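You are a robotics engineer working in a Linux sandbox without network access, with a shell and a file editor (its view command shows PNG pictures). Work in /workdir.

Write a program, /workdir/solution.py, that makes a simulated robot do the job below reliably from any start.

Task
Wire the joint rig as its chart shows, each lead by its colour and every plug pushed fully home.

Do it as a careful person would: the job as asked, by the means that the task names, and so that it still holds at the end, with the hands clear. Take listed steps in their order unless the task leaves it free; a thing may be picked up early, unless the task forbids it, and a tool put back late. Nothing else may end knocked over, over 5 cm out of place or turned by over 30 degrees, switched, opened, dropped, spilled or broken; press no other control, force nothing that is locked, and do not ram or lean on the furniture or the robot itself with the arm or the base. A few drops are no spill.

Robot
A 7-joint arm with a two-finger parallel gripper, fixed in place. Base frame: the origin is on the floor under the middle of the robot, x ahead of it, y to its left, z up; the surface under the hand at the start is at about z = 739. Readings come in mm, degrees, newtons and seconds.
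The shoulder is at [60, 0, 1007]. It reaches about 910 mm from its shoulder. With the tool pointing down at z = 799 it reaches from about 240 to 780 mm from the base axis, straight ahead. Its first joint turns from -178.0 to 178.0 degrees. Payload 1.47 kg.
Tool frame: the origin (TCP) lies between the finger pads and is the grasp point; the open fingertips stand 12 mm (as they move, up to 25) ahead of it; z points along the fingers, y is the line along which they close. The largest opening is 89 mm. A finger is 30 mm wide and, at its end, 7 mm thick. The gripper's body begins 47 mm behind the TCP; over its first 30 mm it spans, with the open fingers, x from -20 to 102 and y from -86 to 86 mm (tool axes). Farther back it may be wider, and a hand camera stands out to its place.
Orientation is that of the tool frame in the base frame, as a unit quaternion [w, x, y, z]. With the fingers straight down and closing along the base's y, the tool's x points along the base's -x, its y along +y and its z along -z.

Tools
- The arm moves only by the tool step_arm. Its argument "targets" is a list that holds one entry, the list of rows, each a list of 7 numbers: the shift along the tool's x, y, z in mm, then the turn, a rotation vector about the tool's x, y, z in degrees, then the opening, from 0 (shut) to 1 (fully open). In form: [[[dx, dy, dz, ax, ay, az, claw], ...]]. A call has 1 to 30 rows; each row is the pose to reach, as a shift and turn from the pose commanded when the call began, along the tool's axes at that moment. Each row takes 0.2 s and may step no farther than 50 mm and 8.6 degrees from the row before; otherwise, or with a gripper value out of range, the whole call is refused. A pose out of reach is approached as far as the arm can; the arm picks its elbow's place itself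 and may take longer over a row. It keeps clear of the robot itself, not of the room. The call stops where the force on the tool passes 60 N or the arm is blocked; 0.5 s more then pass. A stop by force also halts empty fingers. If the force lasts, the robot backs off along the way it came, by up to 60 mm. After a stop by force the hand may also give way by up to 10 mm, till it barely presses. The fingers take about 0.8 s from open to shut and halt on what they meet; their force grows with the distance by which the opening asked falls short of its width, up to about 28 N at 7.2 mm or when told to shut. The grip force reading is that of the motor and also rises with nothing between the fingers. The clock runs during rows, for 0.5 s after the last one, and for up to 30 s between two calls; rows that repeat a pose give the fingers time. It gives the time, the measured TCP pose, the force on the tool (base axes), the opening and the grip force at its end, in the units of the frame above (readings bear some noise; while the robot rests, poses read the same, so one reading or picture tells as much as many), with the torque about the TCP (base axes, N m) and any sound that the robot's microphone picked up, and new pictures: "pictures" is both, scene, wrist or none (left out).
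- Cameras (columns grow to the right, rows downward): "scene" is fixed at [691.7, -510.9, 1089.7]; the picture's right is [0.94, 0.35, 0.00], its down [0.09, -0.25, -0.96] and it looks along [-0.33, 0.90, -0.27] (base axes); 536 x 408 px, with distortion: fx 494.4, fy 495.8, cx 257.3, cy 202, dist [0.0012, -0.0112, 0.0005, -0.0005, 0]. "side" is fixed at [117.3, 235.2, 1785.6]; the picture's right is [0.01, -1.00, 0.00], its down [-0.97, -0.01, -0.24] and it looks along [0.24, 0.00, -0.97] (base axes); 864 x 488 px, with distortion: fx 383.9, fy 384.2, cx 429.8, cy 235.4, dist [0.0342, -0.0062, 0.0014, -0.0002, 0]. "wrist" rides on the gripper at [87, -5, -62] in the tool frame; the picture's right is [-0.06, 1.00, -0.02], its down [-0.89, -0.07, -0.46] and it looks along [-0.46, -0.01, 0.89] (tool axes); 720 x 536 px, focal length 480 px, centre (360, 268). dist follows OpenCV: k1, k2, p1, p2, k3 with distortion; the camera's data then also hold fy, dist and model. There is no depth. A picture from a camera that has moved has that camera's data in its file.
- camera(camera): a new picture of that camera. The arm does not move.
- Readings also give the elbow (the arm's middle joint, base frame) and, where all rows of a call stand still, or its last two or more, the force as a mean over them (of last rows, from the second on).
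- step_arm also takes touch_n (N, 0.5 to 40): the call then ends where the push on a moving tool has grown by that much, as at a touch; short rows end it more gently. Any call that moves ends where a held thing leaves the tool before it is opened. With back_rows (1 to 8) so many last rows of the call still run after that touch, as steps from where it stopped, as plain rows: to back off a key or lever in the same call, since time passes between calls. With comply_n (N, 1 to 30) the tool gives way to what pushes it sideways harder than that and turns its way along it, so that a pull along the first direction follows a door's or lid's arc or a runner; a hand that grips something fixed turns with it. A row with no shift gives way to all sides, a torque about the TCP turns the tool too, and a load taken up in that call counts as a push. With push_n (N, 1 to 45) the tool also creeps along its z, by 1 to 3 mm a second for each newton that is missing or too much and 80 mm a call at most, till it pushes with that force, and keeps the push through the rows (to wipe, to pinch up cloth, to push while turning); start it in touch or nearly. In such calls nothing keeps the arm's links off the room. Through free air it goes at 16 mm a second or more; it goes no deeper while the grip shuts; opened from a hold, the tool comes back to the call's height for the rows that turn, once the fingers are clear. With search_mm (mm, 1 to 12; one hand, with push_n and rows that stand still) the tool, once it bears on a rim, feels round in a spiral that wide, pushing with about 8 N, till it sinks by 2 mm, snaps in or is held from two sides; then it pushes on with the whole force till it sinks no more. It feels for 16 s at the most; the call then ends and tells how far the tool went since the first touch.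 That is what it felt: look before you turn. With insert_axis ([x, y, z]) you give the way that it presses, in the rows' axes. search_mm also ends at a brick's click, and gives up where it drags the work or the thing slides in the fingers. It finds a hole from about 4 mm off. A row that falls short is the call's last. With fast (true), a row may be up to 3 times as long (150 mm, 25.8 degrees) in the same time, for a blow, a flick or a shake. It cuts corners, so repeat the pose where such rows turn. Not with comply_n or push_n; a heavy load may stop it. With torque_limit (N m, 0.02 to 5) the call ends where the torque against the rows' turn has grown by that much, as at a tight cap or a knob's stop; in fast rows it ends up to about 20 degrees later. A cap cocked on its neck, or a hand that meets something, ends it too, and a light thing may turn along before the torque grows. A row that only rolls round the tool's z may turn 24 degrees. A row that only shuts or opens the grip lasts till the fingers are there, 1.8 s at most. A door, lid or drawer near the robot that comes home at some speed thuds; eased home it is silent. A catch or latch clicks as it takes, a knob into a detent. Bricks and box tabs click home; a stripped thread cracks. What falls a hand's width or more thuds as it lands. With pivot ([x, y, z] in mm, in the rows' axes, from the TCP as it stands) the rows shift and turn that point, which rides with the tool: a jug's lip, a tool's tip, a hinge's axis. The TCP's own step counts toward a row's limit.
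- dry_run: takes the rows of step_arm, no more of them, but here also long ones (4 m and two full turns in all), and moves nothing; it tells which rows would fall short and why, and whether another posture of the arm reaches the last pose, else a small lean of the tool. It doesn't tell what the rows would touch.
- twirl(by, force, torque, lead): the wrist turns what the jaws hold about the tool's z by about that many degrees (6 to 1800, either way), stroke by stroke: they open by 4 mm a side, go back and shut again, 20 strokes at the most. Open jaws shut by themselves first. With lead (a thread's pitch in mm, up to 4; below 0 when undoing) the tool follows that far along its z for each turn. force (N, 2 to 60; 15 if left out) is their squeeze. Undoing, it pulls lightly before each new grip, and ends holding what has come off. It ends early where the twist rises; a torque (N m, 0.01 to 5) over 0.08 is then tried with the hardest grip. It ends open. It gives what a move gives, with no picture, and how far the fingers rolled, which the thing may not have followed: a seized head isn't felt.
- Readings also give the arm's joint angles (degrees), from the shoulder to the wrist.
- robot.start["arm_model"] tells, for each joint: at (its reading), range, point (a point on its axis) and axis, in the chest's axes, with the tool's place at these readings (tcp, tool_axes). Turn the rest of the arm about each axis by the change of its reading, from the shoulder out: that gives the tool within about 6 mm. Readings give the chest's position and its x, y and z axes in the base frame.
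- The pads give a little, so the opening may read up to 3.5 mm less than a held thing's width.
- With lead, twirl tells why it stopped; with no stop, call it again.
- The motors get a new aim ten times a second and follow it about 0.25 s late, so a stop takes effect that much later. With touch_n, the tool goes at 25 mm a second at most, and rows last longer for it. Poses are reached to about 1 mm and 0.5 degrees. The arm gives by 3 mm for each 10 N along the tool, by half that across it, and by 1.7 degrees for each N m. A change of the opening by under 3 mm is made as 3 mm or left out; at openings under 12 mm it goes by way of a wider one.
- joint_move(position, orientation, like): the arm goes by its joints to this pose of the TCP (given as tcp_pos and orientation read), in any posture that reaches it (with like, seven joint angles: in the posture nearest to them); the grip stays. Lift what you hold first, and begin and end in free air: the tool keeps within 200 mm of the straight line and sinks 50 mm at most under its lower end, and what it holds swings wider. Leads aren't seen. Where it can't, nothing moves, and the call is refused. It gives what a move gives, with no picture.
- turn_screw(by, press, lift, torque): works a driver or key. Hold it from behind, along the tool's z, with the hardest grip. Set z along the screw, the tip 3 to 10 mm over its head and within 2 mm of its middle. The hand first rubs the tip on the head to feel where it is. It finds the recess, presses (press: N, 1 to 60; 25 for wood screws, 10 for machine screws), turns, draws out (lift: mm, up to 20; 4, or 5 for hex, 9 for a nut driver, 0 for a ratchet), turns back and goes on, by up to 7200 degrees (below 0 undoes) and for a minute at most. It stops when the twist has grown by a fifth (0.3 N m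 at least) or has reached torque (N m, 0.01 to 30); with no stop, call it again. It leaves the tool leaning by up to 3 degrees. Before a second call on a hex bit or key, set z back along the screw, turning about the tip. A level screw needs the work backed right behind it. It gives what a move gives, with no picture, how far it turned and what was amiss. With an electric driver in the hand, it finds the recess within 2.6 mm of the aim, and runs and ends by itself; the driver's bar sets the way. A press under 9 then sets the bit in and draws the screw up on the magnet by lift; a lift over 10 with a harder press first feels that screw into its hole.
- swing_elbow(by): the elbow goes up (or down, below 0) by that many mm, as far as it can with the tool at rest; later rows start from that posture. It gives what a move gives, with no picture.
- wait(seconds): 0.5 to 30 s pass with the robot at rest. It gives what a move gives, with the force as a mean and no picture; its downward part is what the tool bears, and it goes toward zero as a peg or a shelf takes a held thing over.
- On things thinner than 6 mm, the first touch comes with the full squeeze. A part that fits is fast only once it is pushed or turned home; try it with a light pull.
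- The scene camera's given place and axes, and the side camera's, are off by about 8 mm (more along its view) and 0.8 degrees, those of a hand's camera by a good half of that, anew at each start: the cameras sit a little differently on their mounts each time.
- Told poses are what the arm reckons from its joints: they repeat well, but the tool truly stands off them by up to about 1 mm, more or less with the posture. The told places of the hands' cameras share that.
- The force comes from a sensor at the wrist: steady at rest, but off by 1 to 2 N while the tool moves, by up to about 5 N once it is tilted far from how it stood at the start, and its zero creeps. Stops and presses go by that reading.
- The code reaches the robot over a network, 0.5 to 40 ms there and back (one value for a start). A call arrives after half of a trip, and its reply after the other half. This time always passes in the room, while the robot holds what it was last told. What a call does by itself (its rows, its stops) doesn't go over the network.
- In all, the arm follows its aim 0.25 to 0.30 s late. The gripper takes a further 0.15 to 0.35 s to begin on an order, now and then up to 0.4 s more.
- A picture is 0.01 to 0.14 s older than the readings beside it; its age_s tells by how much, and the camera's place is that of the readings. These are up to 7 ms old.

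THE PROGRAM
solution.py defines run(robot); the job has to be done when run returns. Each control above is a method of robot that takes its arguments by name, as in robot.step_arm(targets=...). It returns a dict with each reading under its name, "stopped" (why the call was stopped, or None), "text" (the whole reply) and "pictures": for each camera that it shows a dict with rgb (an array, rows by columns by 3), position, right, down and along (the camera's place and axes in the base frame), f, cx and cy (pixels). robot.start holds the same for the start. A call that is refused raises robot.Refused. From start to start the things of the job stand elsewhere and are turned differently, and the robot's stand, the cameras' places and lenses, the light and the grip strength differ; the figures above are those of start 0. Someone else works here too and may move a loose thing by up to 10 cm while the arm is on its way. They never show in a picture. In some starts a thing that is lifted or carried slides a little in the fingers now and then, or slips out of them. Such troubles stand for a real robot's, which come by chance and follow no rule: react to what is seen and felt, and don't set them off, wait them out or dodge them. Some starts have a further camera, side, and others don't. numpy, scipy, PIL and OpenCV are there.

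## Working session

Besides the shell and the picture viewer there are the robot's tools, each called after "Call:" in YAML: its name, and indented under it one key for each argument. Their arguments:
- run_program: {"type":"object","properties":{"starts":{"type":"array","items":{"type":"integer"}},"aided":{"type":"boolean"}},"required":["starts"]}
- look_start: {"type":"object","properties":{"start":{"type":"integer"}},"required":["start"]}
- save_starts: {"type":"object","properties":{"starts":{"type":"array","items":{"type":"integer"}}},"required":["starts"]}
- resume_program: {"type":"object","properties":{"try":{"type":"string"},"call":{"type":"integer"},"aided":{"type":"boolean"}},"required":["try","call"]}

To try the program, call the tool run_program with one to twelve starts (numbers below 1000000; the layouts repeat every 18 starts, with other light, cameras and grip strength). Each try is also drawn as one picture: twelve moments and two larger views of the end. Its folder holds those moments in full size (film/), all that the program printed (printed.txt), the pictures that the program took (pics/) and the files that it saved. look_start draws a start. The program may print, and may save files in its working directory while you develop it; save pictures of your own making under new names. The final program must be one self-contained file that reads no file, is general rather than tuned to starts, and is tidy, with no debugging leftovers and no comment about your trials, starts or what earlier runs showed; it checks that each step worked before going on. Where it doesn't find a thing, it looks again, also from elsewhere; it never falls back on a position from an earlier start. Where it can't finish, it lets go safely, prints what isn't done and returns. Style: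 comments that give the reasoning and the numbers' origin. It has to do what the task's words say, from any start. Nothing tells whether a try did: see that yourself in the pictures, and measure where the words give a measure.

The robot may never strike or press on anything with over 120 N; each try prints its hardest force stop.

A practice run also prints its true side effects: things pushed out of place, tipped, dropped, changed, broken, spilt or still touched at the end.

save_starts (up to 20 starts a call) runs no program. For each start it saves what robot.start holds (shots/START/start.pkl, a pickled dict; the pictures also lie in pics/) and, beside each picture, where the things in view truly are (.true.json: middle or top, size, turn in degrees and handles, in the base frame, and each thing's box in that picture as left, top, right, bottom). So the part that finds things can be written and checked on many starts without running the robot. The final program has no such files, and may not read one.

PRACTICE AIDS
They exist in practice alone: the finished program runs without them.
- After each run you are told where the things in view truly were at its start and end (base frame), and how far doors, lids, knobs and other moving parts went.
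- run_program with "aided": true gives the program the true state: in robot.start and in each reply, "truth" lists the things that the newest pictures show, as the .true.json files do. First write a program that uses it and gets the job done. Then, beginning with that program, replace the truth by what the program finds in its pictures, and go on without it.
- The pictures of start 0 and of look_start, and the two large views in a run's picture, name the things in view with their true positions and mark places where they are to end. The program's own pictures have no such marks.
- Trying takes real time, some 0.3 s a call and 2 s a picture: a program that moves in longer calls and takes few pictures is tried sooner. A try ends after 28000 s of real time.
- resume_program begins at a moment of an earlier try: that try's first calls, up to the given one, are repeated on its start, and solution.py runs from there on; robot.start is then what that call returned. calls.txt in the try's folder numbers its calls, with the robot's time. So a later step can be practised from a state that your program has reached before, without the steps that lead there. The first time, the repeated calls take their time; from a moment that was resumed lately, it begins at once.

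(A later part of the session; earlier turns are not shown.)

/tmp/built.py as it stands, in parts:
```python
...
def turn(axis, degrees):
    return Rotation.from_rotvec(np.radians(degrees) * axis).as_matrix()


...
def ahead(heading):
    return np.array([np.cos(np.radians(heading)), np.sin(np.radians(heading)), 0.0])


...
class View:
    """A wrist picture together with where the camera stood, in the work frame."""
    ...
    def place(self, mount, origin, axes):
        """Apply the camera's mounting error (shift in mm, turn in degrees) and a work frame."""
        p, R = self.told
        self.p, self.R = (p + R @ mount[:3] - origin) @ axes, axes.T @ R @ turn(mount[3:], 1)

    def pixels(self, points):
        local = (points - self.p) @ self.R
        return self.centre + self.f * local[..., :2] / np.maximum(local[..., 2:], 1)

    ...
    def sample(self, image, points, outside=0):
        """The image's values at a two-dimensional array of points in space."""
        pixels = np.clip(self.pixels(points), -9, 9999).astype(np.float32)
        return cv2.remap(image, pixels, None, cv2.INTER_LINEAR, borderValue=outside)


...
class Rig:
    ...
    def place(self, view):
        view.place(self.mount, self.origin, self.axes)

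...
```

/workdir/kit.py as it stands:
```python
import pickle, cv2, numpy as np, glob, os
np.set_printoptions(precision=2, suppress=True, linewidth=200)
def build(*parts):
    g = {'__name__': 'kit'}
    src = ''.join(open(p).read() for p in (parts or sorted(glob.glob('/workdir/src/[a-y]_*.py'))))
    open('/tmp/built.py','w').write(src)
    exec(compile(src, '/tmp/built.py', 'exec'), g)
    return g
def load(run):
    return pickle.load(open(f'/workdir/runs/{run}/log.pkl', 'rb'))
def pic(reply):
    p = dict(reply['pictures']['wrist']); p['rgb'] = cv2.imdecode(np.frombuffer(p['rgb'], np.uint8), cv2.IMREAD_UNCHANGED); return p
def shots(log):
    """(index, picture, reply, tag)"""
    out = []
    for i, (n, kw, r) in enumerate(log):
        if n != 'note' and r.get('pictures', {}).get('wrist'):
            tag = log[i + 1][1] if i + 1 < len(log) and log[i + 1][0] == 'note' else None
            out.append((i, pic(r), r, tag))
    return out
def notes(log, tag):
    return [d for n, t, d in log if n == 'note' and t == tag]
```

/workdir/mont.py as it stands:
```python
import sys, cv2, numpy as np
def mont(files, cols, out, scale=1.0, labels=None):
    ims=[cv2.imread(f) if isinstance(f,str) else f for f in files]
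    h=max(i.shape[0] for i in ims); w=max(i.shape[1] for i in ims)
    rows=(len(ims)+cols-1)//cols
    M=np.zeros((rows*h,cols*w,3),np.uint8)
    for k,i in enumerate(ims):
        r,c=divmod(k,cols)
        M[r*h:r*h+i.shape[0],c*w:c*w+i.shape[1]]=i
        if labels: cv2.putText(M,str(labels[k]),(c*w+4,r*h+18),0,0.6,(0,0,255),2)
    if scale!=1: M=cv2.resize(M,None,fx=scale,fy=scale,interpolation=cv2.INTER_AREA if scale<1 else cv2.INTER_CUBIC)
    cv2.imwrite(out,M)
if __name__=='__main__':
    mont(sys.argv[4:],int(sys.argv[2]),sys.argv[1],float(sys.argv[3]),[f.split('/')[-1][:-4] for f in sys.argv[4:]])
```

Call:
run_program:
  starts: [3,4,5,12,15,21,56,60006]
  aided: true

```text
start 3: the program ran to its end; ended at 85 s after 53 calls; force stops 0; side effects: none; picture: runs/013_start3/film.png
truly, at the start (base frame, mm): black lead middle [88.0, 591.0, 740.0]; black plug middle [59.0, 685.0, 744.0], turned -29.0 degrees; black plug middle [131.0, 727.0, 744.0], turned -4.0 degrees; yellow lead middle [191.0, 502.0, 740.0]; yellow plug middle [239.0, 622.0, 744.0], turned -40.0 degrees; yellow plug middle [283.0, 581.0, 744.0], turned -27.0 degrees; blue lead middle [283.0, 369.0, 742.0]; blue plug middle [314.0, 462.0, 744.0], turned -15.0 degrees; blue plug middle [395.0, 441.0, 744.0], turned -14.0 degrees; orange lead middle [336.0, 167.0, 736.0]; orange plug middle [404.0, 296.0, 744.0], turned -38.0 degrees; orange plug middle [430.0, 208.0, 745.0], turned -24.0 degrees; green lead middle [303.0, 271.0, 740.0]; green plug middle [265.0, 381.0, 745.0], turned 10.0 degrees; green plug middle [403.0, 385.0, 744.0], turned -31.0 degrees
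truly, at the end (base frame, mm): black lead middle [88.0, 591.0, 740.0]; black plug middle [59.0, 685.0, 744.0], turned -29.0 degrees; black plug middle [131.0, 727.0, 744.0], turned -4.0 degrees; yellow lead middle [191.0, 502.0, 740.0]; yellow plug middle [239.0, 622.0, 744.0], turned -40.0 degrees; yellow plug middle [283.0, 581.0, 744.0], turned -27.0 degrees; blue lead middle [283.0, 369.0, 742.0]; blue plug middle [314.0, 462.0, 744.0], turned -15.0 degrees; blue plug middle [395.0, 441.0, 744.0], turned -14.0 degrees; orange lead middle [336.0, 167.0, 736.0]; orange plug middle [404.0, 296.0, 744.0], turned -38.0 degrees; orange plug middle [430.0, 208.0, 745.0], turned -24.0 degrees; green lead middle [303.0, 271.0, 740.0]; green plug middle [265.0, 381.0, 745.0], turned 10.0 degrees; green plug middle [403.0, 385.0, 744.0], turned -31.0 degrees
marks [  0.  100.  182.  234.  285.9 338.  418.  471.9 552.9 606.9 687.9 742. ] shoulder [ 474. -638.  231.] yaw 47 scatter 0.35 bench err 0.3
real 53 s, cpu 3 s, calls 53

start 4: the program ran to its end; ended at 85 s after 51 calls; force stops 0; side effects: none; picture: runs/013_start4/film.png
truly, at the start (base frame, mm): black lead middle [121.0, 434.0, 748.0]; black plug middle [93.0, 553.0, 755.0], turned -27.0 degrees; black plug middle [219.0, 526.0, 755.0], turned -58.0 degrees; yellow lead middle [201.0, 547.0, 753.0]; yellow plug middle [298.0, 637.0, 755.0], turned -74.0 degrees; yellow plug middle [321.0, 557.0, 755.0], turned -74.0 degrees; blue lead middle [371.0, 326.0, 753.0]; blue plug middle [481.0, 420.0, 756.0], turned -50.0 degrees; blue plug middle [437.0, 373.0, 755.0], turned -19.0 degrees; orange lead middle [535.0, 70.0, 750.0]; orange plug middle [579.0, 185.0, 755.0], turned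 -45.0 degrees; orange plug middle [655.0, 133.0, 755.0], turned -45.0 degrees; green lead middle [516.0, 224.0, 750.0]; green plug middle [591.0, 327.0, 755.0], turned -57.0 degrees; green plug middle [650.0, 243.0, 755.0], turned -57.0 degrees
truly, at the end (base frame, mm): black lead middle [121.0, 434.0, 748.0]; black plug middle [93.0, 553.0, 755.0], turned -27.0 degrees; black plug middle [219.0, 526.0, 755.0], turned -58.0 degrees; yellow lead middle [201.0, 547.0, 753.0]; yellow plug middle [298.0, 637.0, 755.0], turned -74.0 degrees; yellow plug middle [321.0, 557.0, 755.0], turned -74.0 degrees; blue lead middle [371.0, 326.0, 753.0]; blue plug middle [481.0, 420.0, 756.0], turned -50.0 degrees; blue plug middle [437.0, 373.0, 755.0], turned -19.0 degrees; orange lead middle [535.0, 70.0, 750.0]; orange plug middle [579.0, 185.0, 755.0], turned -45.0 degrees; orange plug middle [655.0, 133.0, 755.0], turned -45.0 degrees; green lead middle [516.0, 224.0, 750.0]; green plug middle [591.0, 327.0, 755.0], turned -57.0 degrees; green plug middle [650.0, 243.0, 755.0], turned -57.0 degrees
marks [  0.   99.9 181.8 233.9 285.8 337.8 417.8 471.8 552.8 606.8 687.7 741.6] shoulder [ 420. -652.  220.] yaw 44 scatter 0.35 bench err -0.1
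real 52 s, cpu 2 s, calls 51

start 5: the program ran to its end; ended at 93 s after 52 calls; force stops 0; side effects: none; picture: runs/013_start5/film.png
truly, at the start (base frame, mm): black lead middle [193.0, 494.0, 738.0]; black plug middle [163.0, 622.0, 741.0], turned -7.0 degrees; black plug middle [269.0, 600.0, 741.0], turned -15.0 degrees; yellow lead middle [267.0, 417.0, 738.0]; yellow plug middle [331.0, 543.0, 741.0], turned -25.0 degrees; yellow plug middle [363.0, 467.0, 741.0], turned -26.0 degrees; blue lead middle [286.0, 444.0, 736.0]; blue plug middle [387.0, 523.0, 741.0], turned -71.0 degrees; blue plug middle [414.0, 443.0, 741.0], turned -71.0 degrees; orange lead middle [463.0, 140.0, 736.0]; orange plug middle [435.0, 290.0, 741.0], turned -7.0 degrees; orange plug middle [606.0, 183.0, 741.0], turned -57.0 degrees; green lead middle [560.0, 238.0, 736.0]; green plug middle [626.0, 341.0, 741.0], turned -51.0 degrees; green plug middle [650.0, 316.0, 741.0], turned -20.0 degrees
truly, at the end (base frame, mm): black lead middle [193.0, 494.0, 738.0]; black plug middle [163.0, 622.0, 741.0], turned -7.0 degrees; black plug middle [269.0, 600.0, 741.0], turned -15.0 degrees; yellow lead middle [267.0, 417.0, 738.0]; yellow plug middle [331.0, 543.0, 741.0], turned -25.0 degrees; yellow plug middle [363.0, 467.0, 741.0], turned -26.0 degrees; blue lead middle [286.0, 444.0, 736.0]; blue plug middle [387.0, 523.0, 741.0], turned -71.0 degrees; blue plug middle [414.0, 443.0, 741.0], turned -71.0 degrees; orange lead middle [463.0, 140.0, 736.0]; orange plug middle [435.0, 290.0, 741.0], turned -7.0 degrees; orange plug middle [606.0, 183.0, 741.0], turned -57.0 degrees; green lead middle [560.0, 238.0, 736.0]; green plug middle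 [626.0, 341.0, 741.0], turned -51.0 degrees; green plug middle [650.0, 316.0, 741.0], turned -20.0 degrees
marks [  0.  100.  182.  233.9 285.9 337.8 417.8 471.8 552.7 606.7 687.6 741.6] shoulder [ 395. -657.  235.] yaw 48 scatter 0.50 bench err -1.0
real 56 s, cpu 3 s, calls 52

start 12: the program ran to its end; ended at 86 s after 49 calls; force stops 0; side effects: none; picture: runs/013_start12/film.png
truly, at the start (base frame, mm): black lead middle [135.0, 435.0, 743.0]; black plug middle [174.0, 561.0, 746.0], turned -36.0 degrees; black plug middle [238.0, 502.0, 746.0], turned -31.0 degrees; yellow lead middle [203.0, 409.0, 742.0]; yellow plug middle [211.0, 542.0, 746.0], turned -27.0 degrees; yellow plug middle [336.0, 470.0, 746.0], turned -50.0 degrees; blue lead middle [394.0, 306.0, 742.0]; blue plug middle [361.0, 437.0, 746.0], turned -6.0 degrees; blue plug middle [492.0, 406.0, 746.0], turned -29.0 degrees; orange lead middle [571.0, 177.0, 742.0]; orange plug middle [676.0, 255.0, 746.0], turned -61.0 degrees; orange plug middle [672.0, 218.0, 746.0], turned -47.0 degrees; green lead middle [512.0, 255.0, 742.0]; green plug middle [559.0, 375.0, 746.0], turned -40.0 degrees; green plug middle [622.0, 320.0, 746.0], turned -40.0 degrees
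truly, at the end (base frame, mm): black lead middle [135.0, 435.0, 743.0]; black plug middle [174.0, 561.0, 746.0], turned -36.0 degrees; black plug middle [238.0, 502.0, 746.0], turned -31.0 degrees; yellow lead middle [203.0, 409.0, 742.0]; yellow plug middle [211.0, 542.0, 746.0], turned -27.0 degrees; yellow plug middle [336.0, 470.0, 746.0], turned -50.0 degrees; blue lead middle [394.0, 306.0, 742.0]; blue plug middle [361.0, 437.0, 746.0], turned -6.0 degrees; blue plug middle [492.0, 406.0, 746.0], turned -29.0 degrees; orange lead middle [571.0, 177.0, 742.0]; orange plug middle [676.0, 255.0, 746.0], turned -61.0 degrees; orange plug middle [672.0, 218.0, 746.0], turned -47.0 degrees; green lead middle [512.0, 255.0, 742.0]; green plug middle [559.0, 375.0, 746.0], turned -40.0 degrees; green plug middle [622.0, 320.0, 746.0], turned -40.0 degrees
marks [  0.  100.1 182.  234.  286.  338.  417.9 471.9 553.  606.9 687.8 741.8] shoulder [ 413. -635.  228.] yaw 48 scatter 0.45 bench err 0.8
real 54 s, cpu 3 s, calls 49

start 15: the program ran to its end; ended at 75 s after 46 calls; force stops 0; side effects: none; picture: runs/013_start15/film.png
truly, at the start (base frame, mm): black lead middle [99.0, 570.0, 741.0]; black plug middle [120.0, 698.0, 746.0], turned -27.0 degrees; black plug middle [215.0, 635.0, 746.0], turned -54.0 degrees; yellow lead middle [207.0, 435.0, 742.0]; yellow plug middle [149.0, 549.0, 746.0], turned 29.0 degrees; yellow plug middle [245.0, 558.0, 746.0], turned 0.0 degrees; blue lead middle [271.0, 346.0, 741.0]; blue plug middle [315.0, 469.0, 746.0], turned -36.0 degrees; blue plug middle [377.0, 413.0, 746.0], turned -42.0 degrees; orange lead middle [429.0, 165.0, 741.0]; orange plug middle [494.0, 273.0, 746.0],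 turned -61.0 degrees; orange plug middle [574.0, 175.0, 746.0], turned -71.0 degrees; green lead middle [235.0, 240.0, 740.0]; green plug middle [252.0, 353.0, 746.0], turned -37.0 degrees; green plug middle [370.0, 306.0, 746.0], turned -51.0 degrees
truly, at the end (base frame, mm): black lead middle [99.0, 570.0, 741.0]; black plug middle [120.0, 698.0, 746.0], turned -27.0 degrees; black plug middle [215.0, 635.0, 746.0], turned -54.0 degrees; yellow lead middle [207.0, 435.0, 742.0]; yellow plug middle [149.0, 549.0, 746.0], turned 29.0 degrees; yellow plug middle [245.0, 558.0, 746.0], turned 0.0 degrees; blue lead middle [271.0, 346.0, 741.0]; blue plug middle [315.0, 469.0, 746.0], turned -36.0 degrees; blue plug middle [377.0, 413.0, 746.0], turned -42.0 degrees; orange lead middle [429.0, 165.0, 741.0]; orange plug middle [494.0, 273.0, 746.0], turned -61.0 degrees; orange plug middle [574.0, 175.0, 746.0], turned -71.0 degrees; green lead middle [235.0, 240.0, 740.0]; green plug middle [252.0, 353.0, 746.0], turned -37.0 degrees; green plug middle [370.0, 306.0, 746.0], turned -51.0 degrees
marks [  0.  100.1 182.1 234.1 286.1 338.1 418.2 472.2 553.1 607.1 688.1 742. ] shoulder [ 470. -612.  229.] yaw 50 scatter 0.33 bench err -0.2
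real 47 s, cpu 2 s, calls 46

start 21: the program ran to its end; ended at 93 s after 53 calls; force stops 0; side effects: none; picture: runs/013_start21/film.png
truly, at the start (base frame, mm): black lead middle [89.0, 590.0, 740.0]; black plug middle [52.0, 702.0, 744.0], turned -15.0 degrees; black plug middle [124.0, 715.0, 744.0], turned 2.0 degrees; yellow lead middle [191.0, 502.0, 740.0]; yellow plug middle [239.0, 622.0, 744.0], turned -40.0 degrees; yellow plug middle [284.0, 581.0, 744.0], turned -27.0 degrees; blue lead middle [282.0, 371.0, 742.0]; blue plug middle [314.0, 463.0, 744.0], turned -15.0 degrees; blue plug middle [394.0, 441.0, 744.0], turned -15.0 degrees; orange lead middle [336.0, 164.0, 736.0]; orange plug middle [419.0, 266.0, 744.0], turned -56.0 degrees; orange plug middle [447.0, 203.0, 745.0], turned -40.0 degrees; green lead middle [298.0, 269.0, 740.0]; green plug middle [268.0, 382.0, 745.0], turned 9.0 degrees; green plug middle [387.0, 383.0, 744.0], turned -28.0 degrees
truly, at the end (base frame, mm): black lead middle [89.0, 590.0, 740.0]; black plug middle [52.0, 702.0, 744.0], turned -15.0 degrees; black plug middle [124.0, 715.0, 744.0], turned 2.0 degrees; yellow lead middle [191.0, 502.0, 740.0]; yellow plug middle [239.0, 622.0, 744.0], turned -40.0 degrees; yellow plug middle [284.0, 581.0, 744.0], turned -27.0 degrees; blue lead middle [282.0, 371.0, 742.0]; blue plug middle [314.0, 463.0, 744.0], turned -15.0 degrees; blue plug middle [394.0, 441.0, 744.0], turned -15.0 degrees; orange lead middle [336.0, 164.0, 736.0]; orange plug middle [419.0, 266.0, 744.0], turned -56.0 degrees; orange plug middle [447.0, 203.0, 745.0], turned -40.0 degrees; green lead middle [298.0, 269.0, 740.0]; green plug middle [268.0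, 382.0, 745.0], turned 9.0 degrees; green plug middle [387.0, 383.0, 744.0], turned -28.0 degrees
marks [  0.  100.  182.  234.  286.  338.1 418.1 472.  553.  607.  688.1 742.1] shoulder [ 474. -638.  231.] yaw 47 scatter 0.45 bench err 0.4
real 57 s, cpu 2 s, calls 53

start 56: the program ran to its end; ended at 86 s after 52 calls; force stops 0; side effects: none; picture: runs/013_start56/film.png
truly, at the start (base frame, mm): black lead middle [99.0, 564.0, 741.0]; black plug middle [100.0, 680.0, 743.0], turned -23.0 degrees; black plug middle [173.0, 673.0, 743.0], turned -20.0 degrees; yellow lead middle [120.0, 526.0, 738.0]; yellow plug middle [234.0, 594.0, 743.0], turned -79.0 degrees; yellow plug middle [243.0, 509.0, 743.0], turned -75.0 degrees; blue lead middle [208.0, 369.0, 738.0]; blue plug middle [318.0, 423.0, 743.0], turned -91.0 degrees; blue plug middle [338.0, 331.0, 743.0], turned -88.0 degrees; orange lead middle [467.0, 68.0, 738.0]; orange plug middle [540.0, 186.0, 743.0], turned -48.0 degrees; orange plug middle [586.0, 95.0, 743.0], turned -46.0 degrees; green lead middle [377.0, 207.0, 738.0]; green plug middle [419.0, 347.0, 743.0], turned -30.0 degrees; green plug middle [481.0, 254.0, 743.0], turned -23.0 degrees
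truly, at the end (base frame, mm): black lead middle [99.0, 564.0, 741.0]; black plug middle [100.0, 680.0, 743.0], turned -23.0 degrees; black plug middle [173.0, 673.0, 743.0], turned -20.0 degrees; yellow lead middle [120.0, 526.0, 738.0]; yellow plug middle [234.0, 594.0, 743.0], turned -79.0 degrees; yellow plug middle [243.0, 509.0, 743.0], turned -75.0 degrees; blue lead middle [208.0, 369.0, 738.0]; blue plug middle [318.0, 423.0, 743.0], turned -91.0 degrees; blue plug middle [338.0, 331.0, 743.0], turned -88.0 degrees; orange lead middle [467.0, 68.0, 738.0]; orange plug middle [540.0, 186.0, 743.0], turned -48.0 degrees; orange plug middle [586.0, 95.0, 743.0], turned -46.0 degrees; green lead middle [377.0, 207.0, 738.0]; green plug middle [419.0, 347.0, 743.0], turned -30.0 degrees; green plug middle [481.0, 254.0, 743.0], turned -23.0 degrees
marks [  0.  100.1 182.1 234.1 286.1 338.1 418.  472.  552.9 606.9 687.8 741.7] shoulder [ 484. -566.  232.] yaw 41 scatter 0.51 bench err 0.3
real 54 s, cpu 2 s, calls 52

start 60006: the program ran to its end; ended at 98 s after 56 calls; force stops 0; side effects: none; picture: runs/013_start60006/film.png
truly, at the start (base frame, mm): black lead middle [136.0, 437.0, 743.0]; black plug middle [174.0, 561.0, 746.0], turned -37.0 degrees; black plug middle [241.0, 506.0, 746.0], turned -33.0 degrees; yellow lead middle [204.0, 410.0, 742.0]; yellow plug middle [211.0, 546.0, 746.0], turned -25.0 degrees; yellow plug middle [333.0, 471.0, 746.0], turned -48.0 degrees; blue lead middle [394.0, 306.0, 742.0]; blue plug middle [361.0, 437.0, 746.0], turned -6.0 degrees; blue plug middle [492.0, 406.0, 746.0], turned -29.0 degrees; orange lead middle [572.0, 176.0, 742.0]; orange plug middle [673.0, 252.0,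 746.0], turned -62.0 degrees; orange plug middle [680.0, 216.0, 746.0], turned -51.0 degrees; green lead middle [512.0, 255.0, 742.0]; green plug middle [559.0, 375.0, 746.0], turned -40.0 degrees; green plug middle [622.0, 320.0, 746.0], turned -40.0 degrees
truly, at the end (base frame, mm): black lead middle [136.0, 437.0, 743.0]; black plug middle [174.0, 561.0, 746.0], turned -37.0 degrees; black plug middle [241.0, 506.0, 746.0], turned -33.0 degrees; yellow lead middle [204.0, 410.0, 742.0]; yellow plug middle [211.0, 546.0, 746.0], turned -25.0 degrees; yellow plug middle [333.0, 471.0, 746.0], turned -48.0 degrees; blue lead middle [394.0, 306.0, 742.0]; blue plug middle [361.0, 437.0, 746.0], turned -6.0 degrees; blue plug middle [492.0, 406.0, 746.0], turned -29.0 degrees; orange lead middle [572.0, 176.0, 742.0]; orange plug middle [673.0, 252.0, 746.0], turned -62.0 degrees; orange plug middle [680.0, 216.0, 746.0], turned -51.0 degrees; green lead middle [512.0, 255.0, 742.0]; green plug middle [559.0, 375.0, 746.0], turned -40.0 degrees; green plug middle [622.0, 320.0, 746.0], turned -40.0 degrees
marks [  0.  100.  182.1 234.1 286.1 338.2 418.3 472.4 553.5 607.6 688.6 742.6] shoulder [ 414. -635.  228.] yaw 48 scatter 0.42 bench err 1.3
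real 59 s, cpu 3 s, calls 56
```

```bash
cd /workdir && cat >> kit.py <<'EOF'
DATA = ['012_start8','012_start17'] + [f'013_start{n}' for n in (3,4,5,12,15,21,56,60006)]
def true_plugs(truth, origin, axes):
    """(colour, centre of whole, heading mod 180, tilt)"""
    out = []
    for t in truth:
        if t['name'].endswith('plug'):
            out.append((t['name'].split()[0], (np.array(t['centre']) - origin) @ axes, (t['yaw'] + 90 - np.degrees(np.arctan2(axes[1, 0], axes[0, 0])) + 90) % 360 - 90, t.get('tilt'), t['size'][2]))
    return out
EOF
cat > t6.py <<'EOF'
from kit import *
from mont import mont
globals().update(build())
ims=[]; stats={}
for run in DATA:
    log=load(run); mount,origin,axes,marks=notes(log,'rig')[0]; T=true_plugs(log[0][2]['truth'],origin,axes)
    ch=[]
    for i,p,r,tag in shots(log):
        v=View(p); v.place(mount,origin,axes)
        if tag=='chart': ch.append(v)
        if tag in('survey','near','hover'):
            g=np.stack(np.meshgrid(np.arange(min(marks)-100,max(marks)+100,4),np.arange(-260,-30,4),[0.]),-1)[:,:,0]
            s=v.sample(v.rgb,g); ok=s.any(-1); white=np.median(s[ok],0)
            bal=(v.rgb/white).astype(np.float32)
            for c,at,h,tilt,L in T:
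                at=at-(L-32)/2*ahead(h)+8*Z; px=v.pixels(at)
                if 5<px[0]<715 and 5<px[1]<300:
                    col=bal[int(px[1])-1:int(px[1])+2,int(px[0])-1:int(px[0])+2].mean((0,1))
                    stats.setdefault(c,[]).append(cv2.cvtColor(col[None,None],cv2.COLOR_RGB2HSV)[0,0])
            hs=cv2.cvtColor(v.sample(cv2.GaussianBlur(bal,(0,0),0.8),g),cv2.COLOR_RGB2HSV)[ok]
            stats.setdefault('bench',[]).append([white.mean(),np.percentile(hs[:,1],75),np.percentile(hs[:,2],98)])
    mid=(min(marks)+max(marks))/2; up=turn(X,-27)@Z
    g=np.array([mid,225,240])+np.arange(-420,420)[None,:,None]*X+np.arange(170,-170,-1)[:,None,None]*up
    ch.sort(key=lambda v:v.R[0,2]); a,b=[v.sample(v.rgb,g) for v in ch]
    ims.append(np.concatenate([a[:,:420],b[:,420:]],1)[...,::-1])
for c,s in stats.items(): print(c,len(s),np.min(s,0),np.median(s,0),np.max(s,0))
mont(ims,2,'v/a.png',0.8)
EOF
python3 t6.py
```

```text
Traceback (most recent call last):
  File "/workdir/t6.py", line 24, in <module>
    ch.sort(key=lambda v:v.R[0,2]); a,b=[v.sample(v.rgb,g) for v in ch]
                                    ^^^
ValueError: not enough values to unpack (expected 2, got 1)
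```

View /workdir/v/a.png

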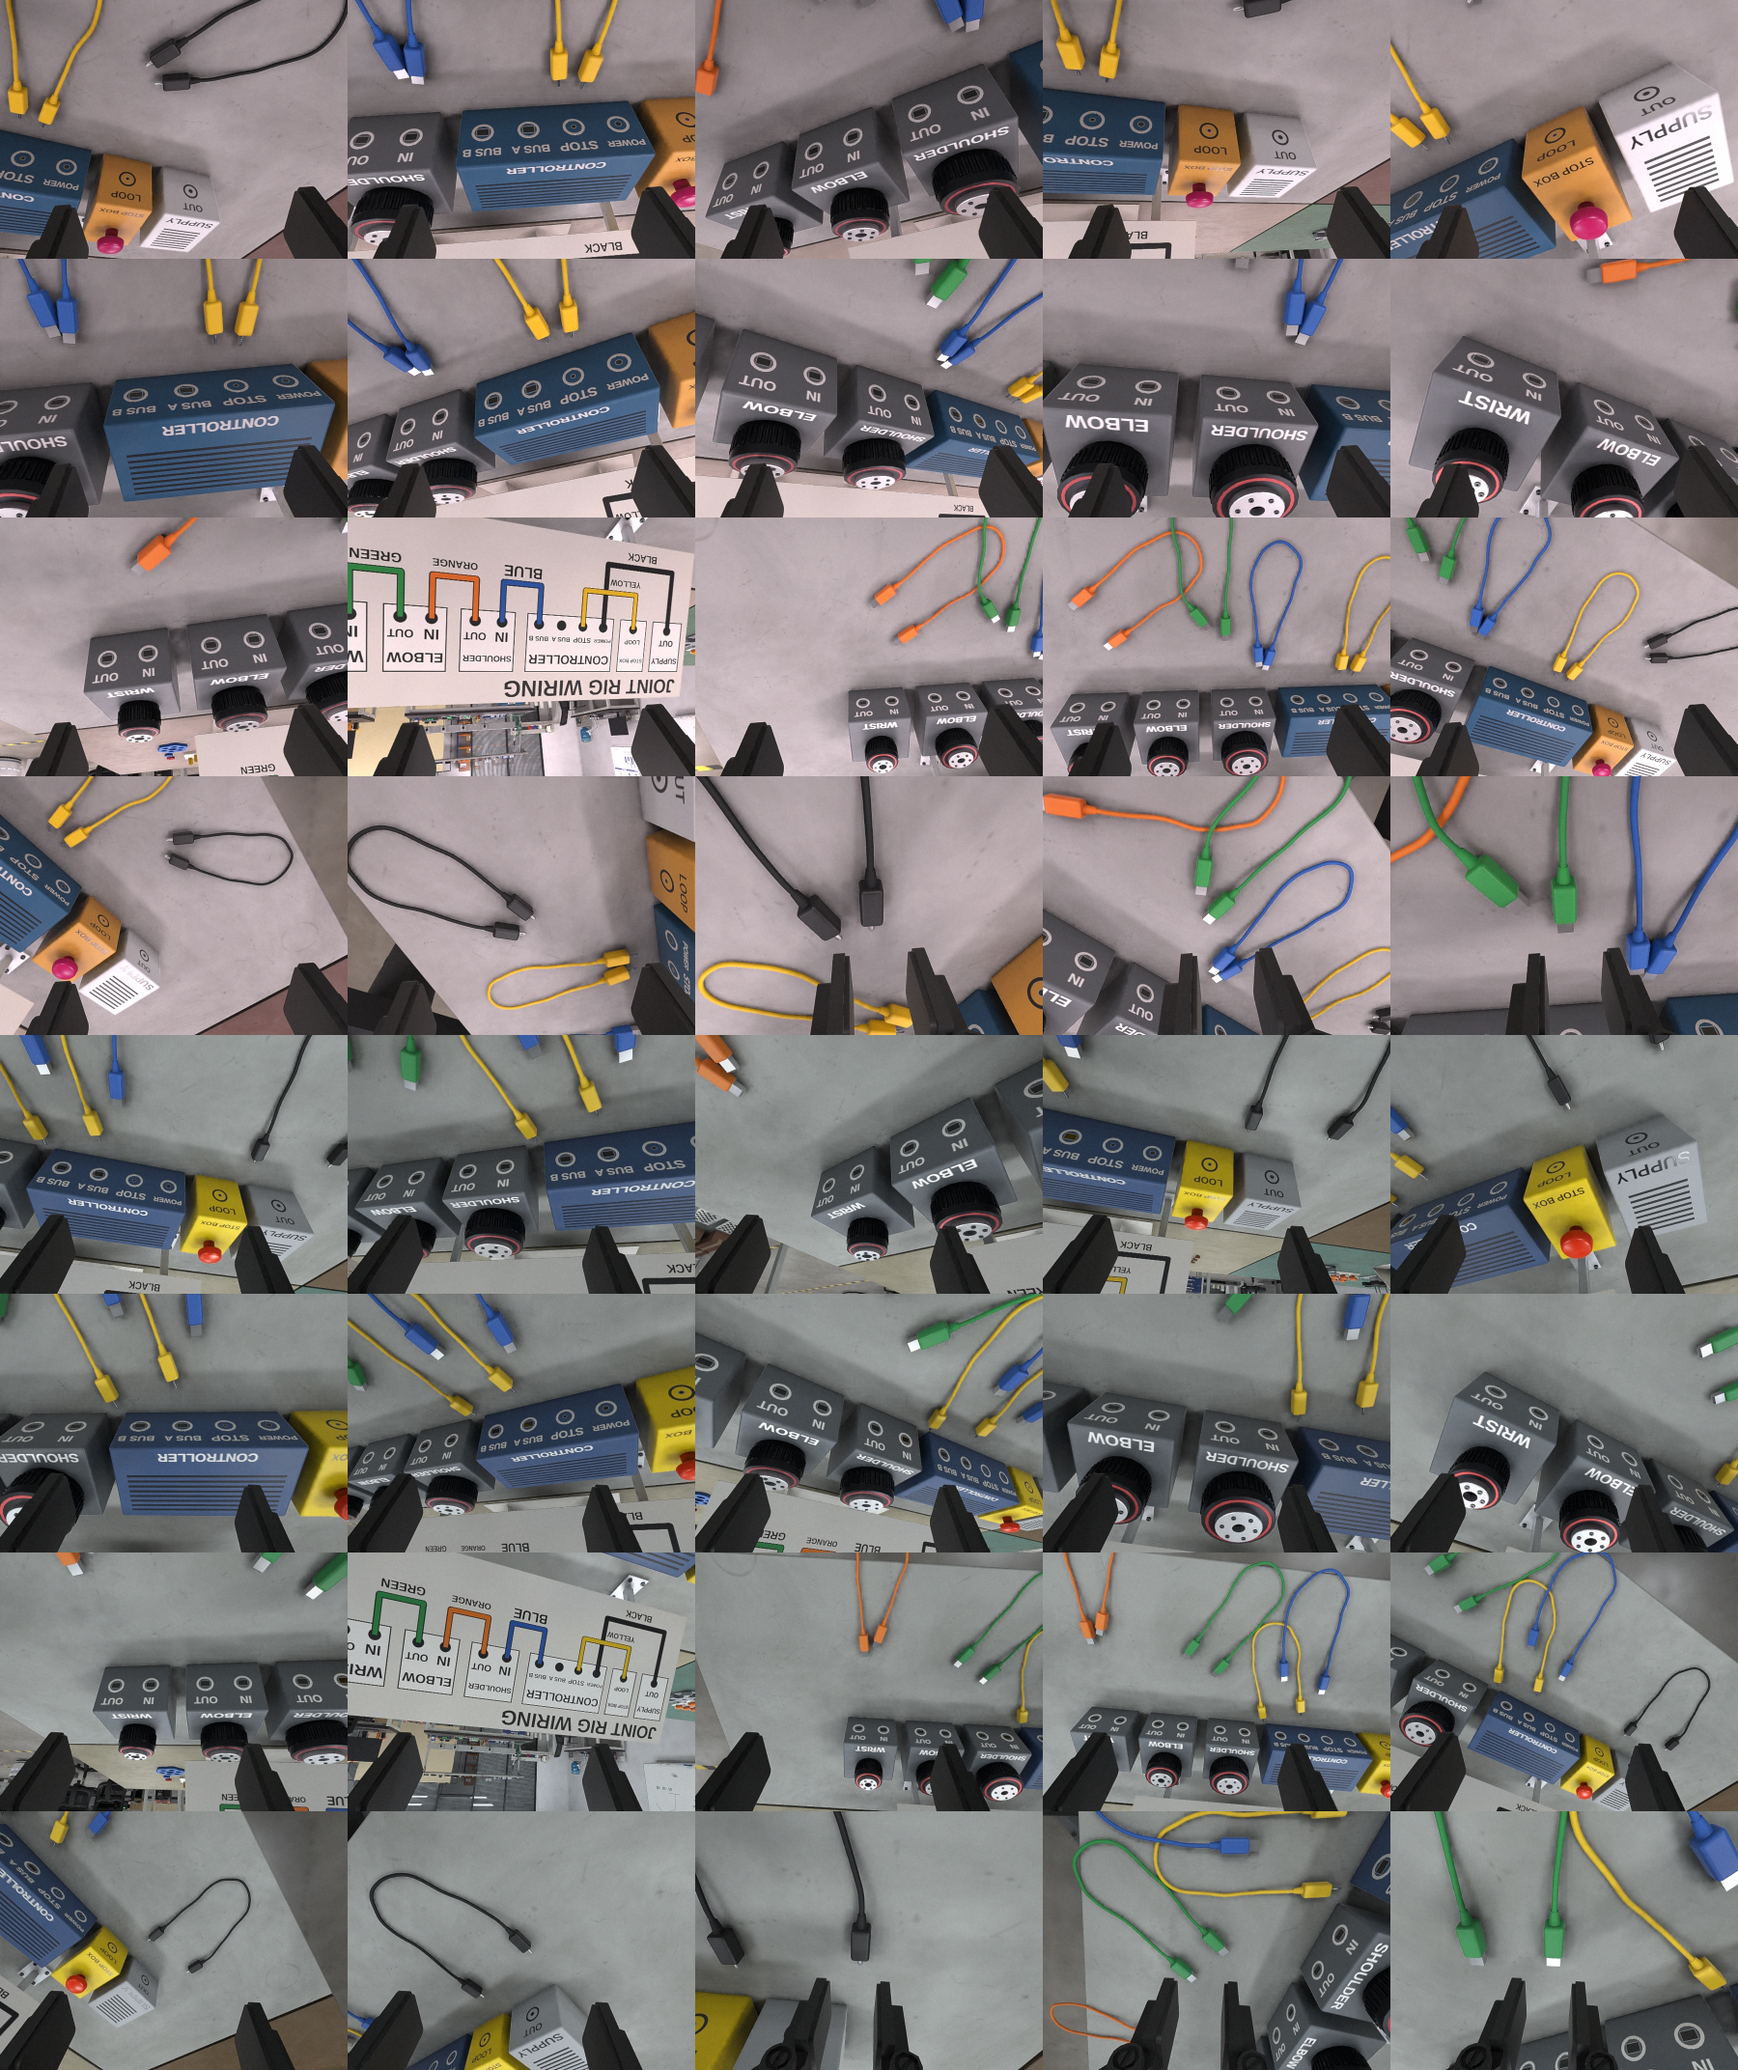

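```bash
cd /workdir && rm v/a.png; sed -i 's/^    mid=(min/    if len(ch)<2: continue\n    mid=(min/' t6.py && python3 t6.py
```

```text
orange 35 [21.27  0.59  1.05] [26.01  0.71  1.33] [32.01  0.84  1.57]
green 71 [129.66   0.42   0.67] [136.62   0.58   0.92] [143.63   0.73   1.11]
bench 80 [129.     0.01   1.08] [157.33   0.02   1.19] [235.     0.07   1.38]
blue 54 [216.99   0.49   0.93] [222.52   0.64   1.18] [225.45   0.74   1.43]
black 56 [209.51   0.02   0.23] [227.84   0.06   0.42] [324.4   0.1   0.6]
yellow 40 [43.54  0.55  1.05] [50.48  0.76  1.3 ] [59.83  0.88  1.57]
```

View /workdir/v/a.png

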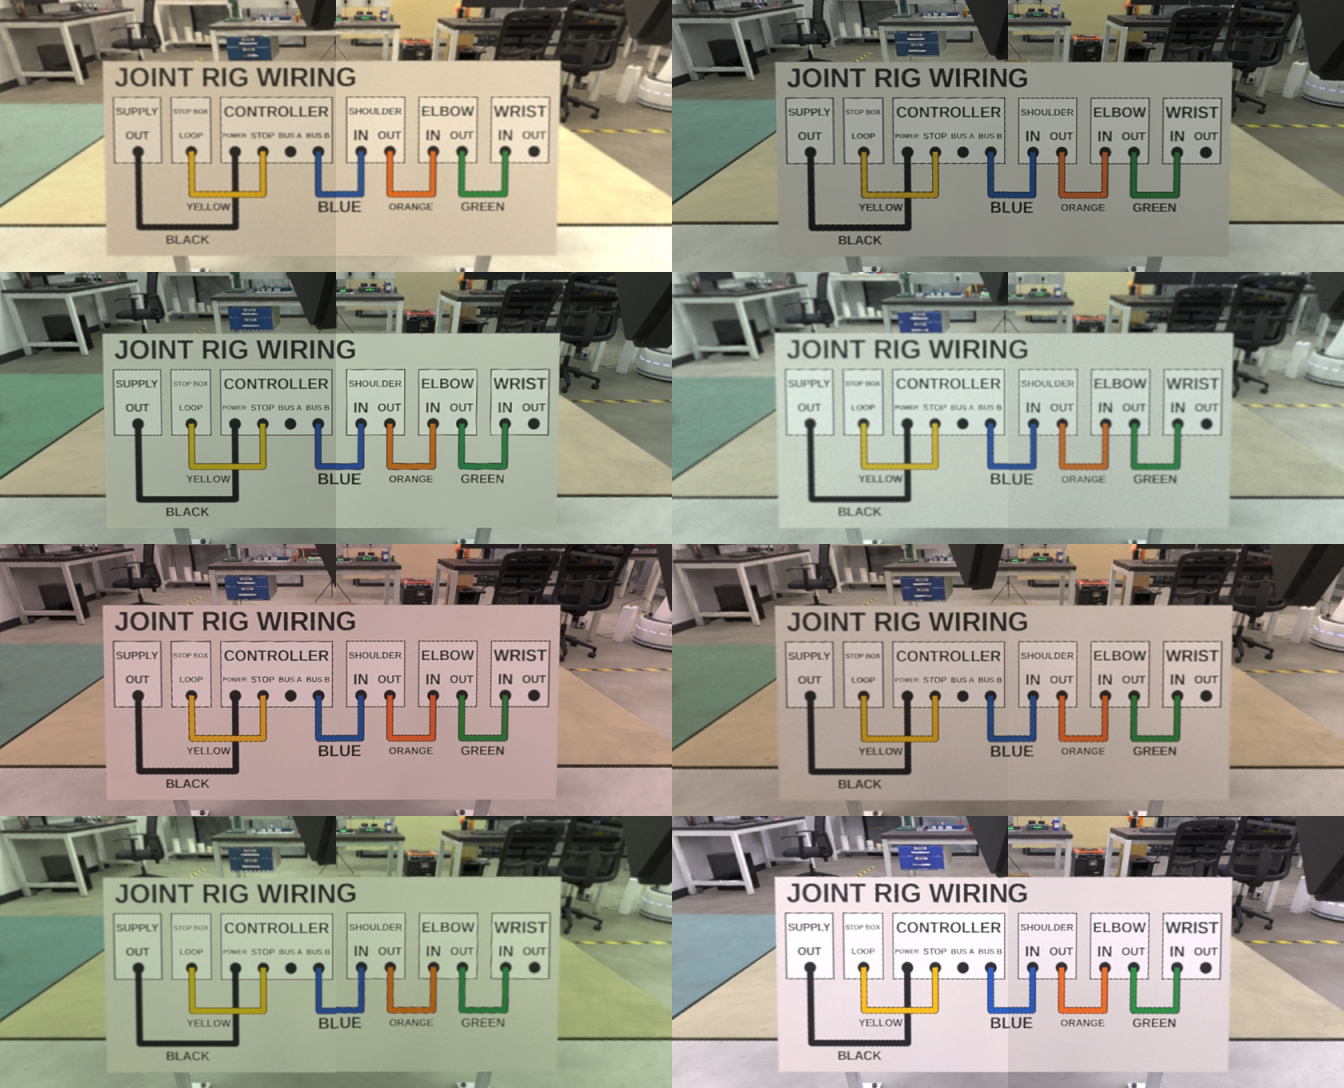

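```bash
cd /workdir && rm v/a.png; cat > t7.py <<'EOF'
from kit import *
from mont import mont
globals().update(build())
ims=[]
for run in DATA:
    log=load(run); mount,origin,axes,marks=notes(log,'rig')[0]; T=true_plugs(log[0][2]['truth'],origin,axes)
    c,at,h,_,L=[t for t in T if t[0]=='black'][0]
    row={}
    for i,p,r,tag in shots(log):
        v=View(p); v.place(mount,origin,axes); px=v.pixels(at)
        if tag in('survey','near','hover') and 60<px[0]<660 and 40<px[1]<330 and tag not in row:
            sc=v.f/np.linalg.norm(at-v.p); k=int(45*sc)|1
            g=cv2.GaussianBlur(v.rgb.max(-1).astype(np.float32),(0,0),0.7)
            lo=cv2.GaussianBlur(v.grey,(0,0),0.7)
            bg=cv2.blur(cv2.morphologyEx(cv2.GaussianBlur(v.grey,(0,0),2),cv2.MORPH_CLOSE,np.ones((k,k))),(k,k))
            ratio=lo/bg
            M=np.array([[sc/3.2,0,px[0]-sc*35],[0,sc/3.2,px[1]-sc*35]])
            im=cv2.warpAffine(v.rgb[...,::-1],M,(224,224),flags=cv2.WARP_INVERSE_MAP|cv2.INTER_CUBIC); ra=cv2.warpAffine(ratio,M,(224,224),flags=cv2.WARP_INVERSE_MAP|cv2.INTER_LINEAR)
            for th,col in((0.5,(0,0,255)),(0.6,(0,255,255))):
                cv2.drawContours(im,cv2.findContours((ra<th).astype(np.uint8),cv2.RETR_LIST,cv2.CHAIN_APPROX_NONE)[0],-1,col,1)
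            row[tag]=im
    ims+=[row.get(t,np.zeros((224,224,3),np.uint8)) for t in('survey','near','hover')]
mont(ims,6,'v/a.png',1)
EOF
python3 t7.py
```

```text
(no output)
```

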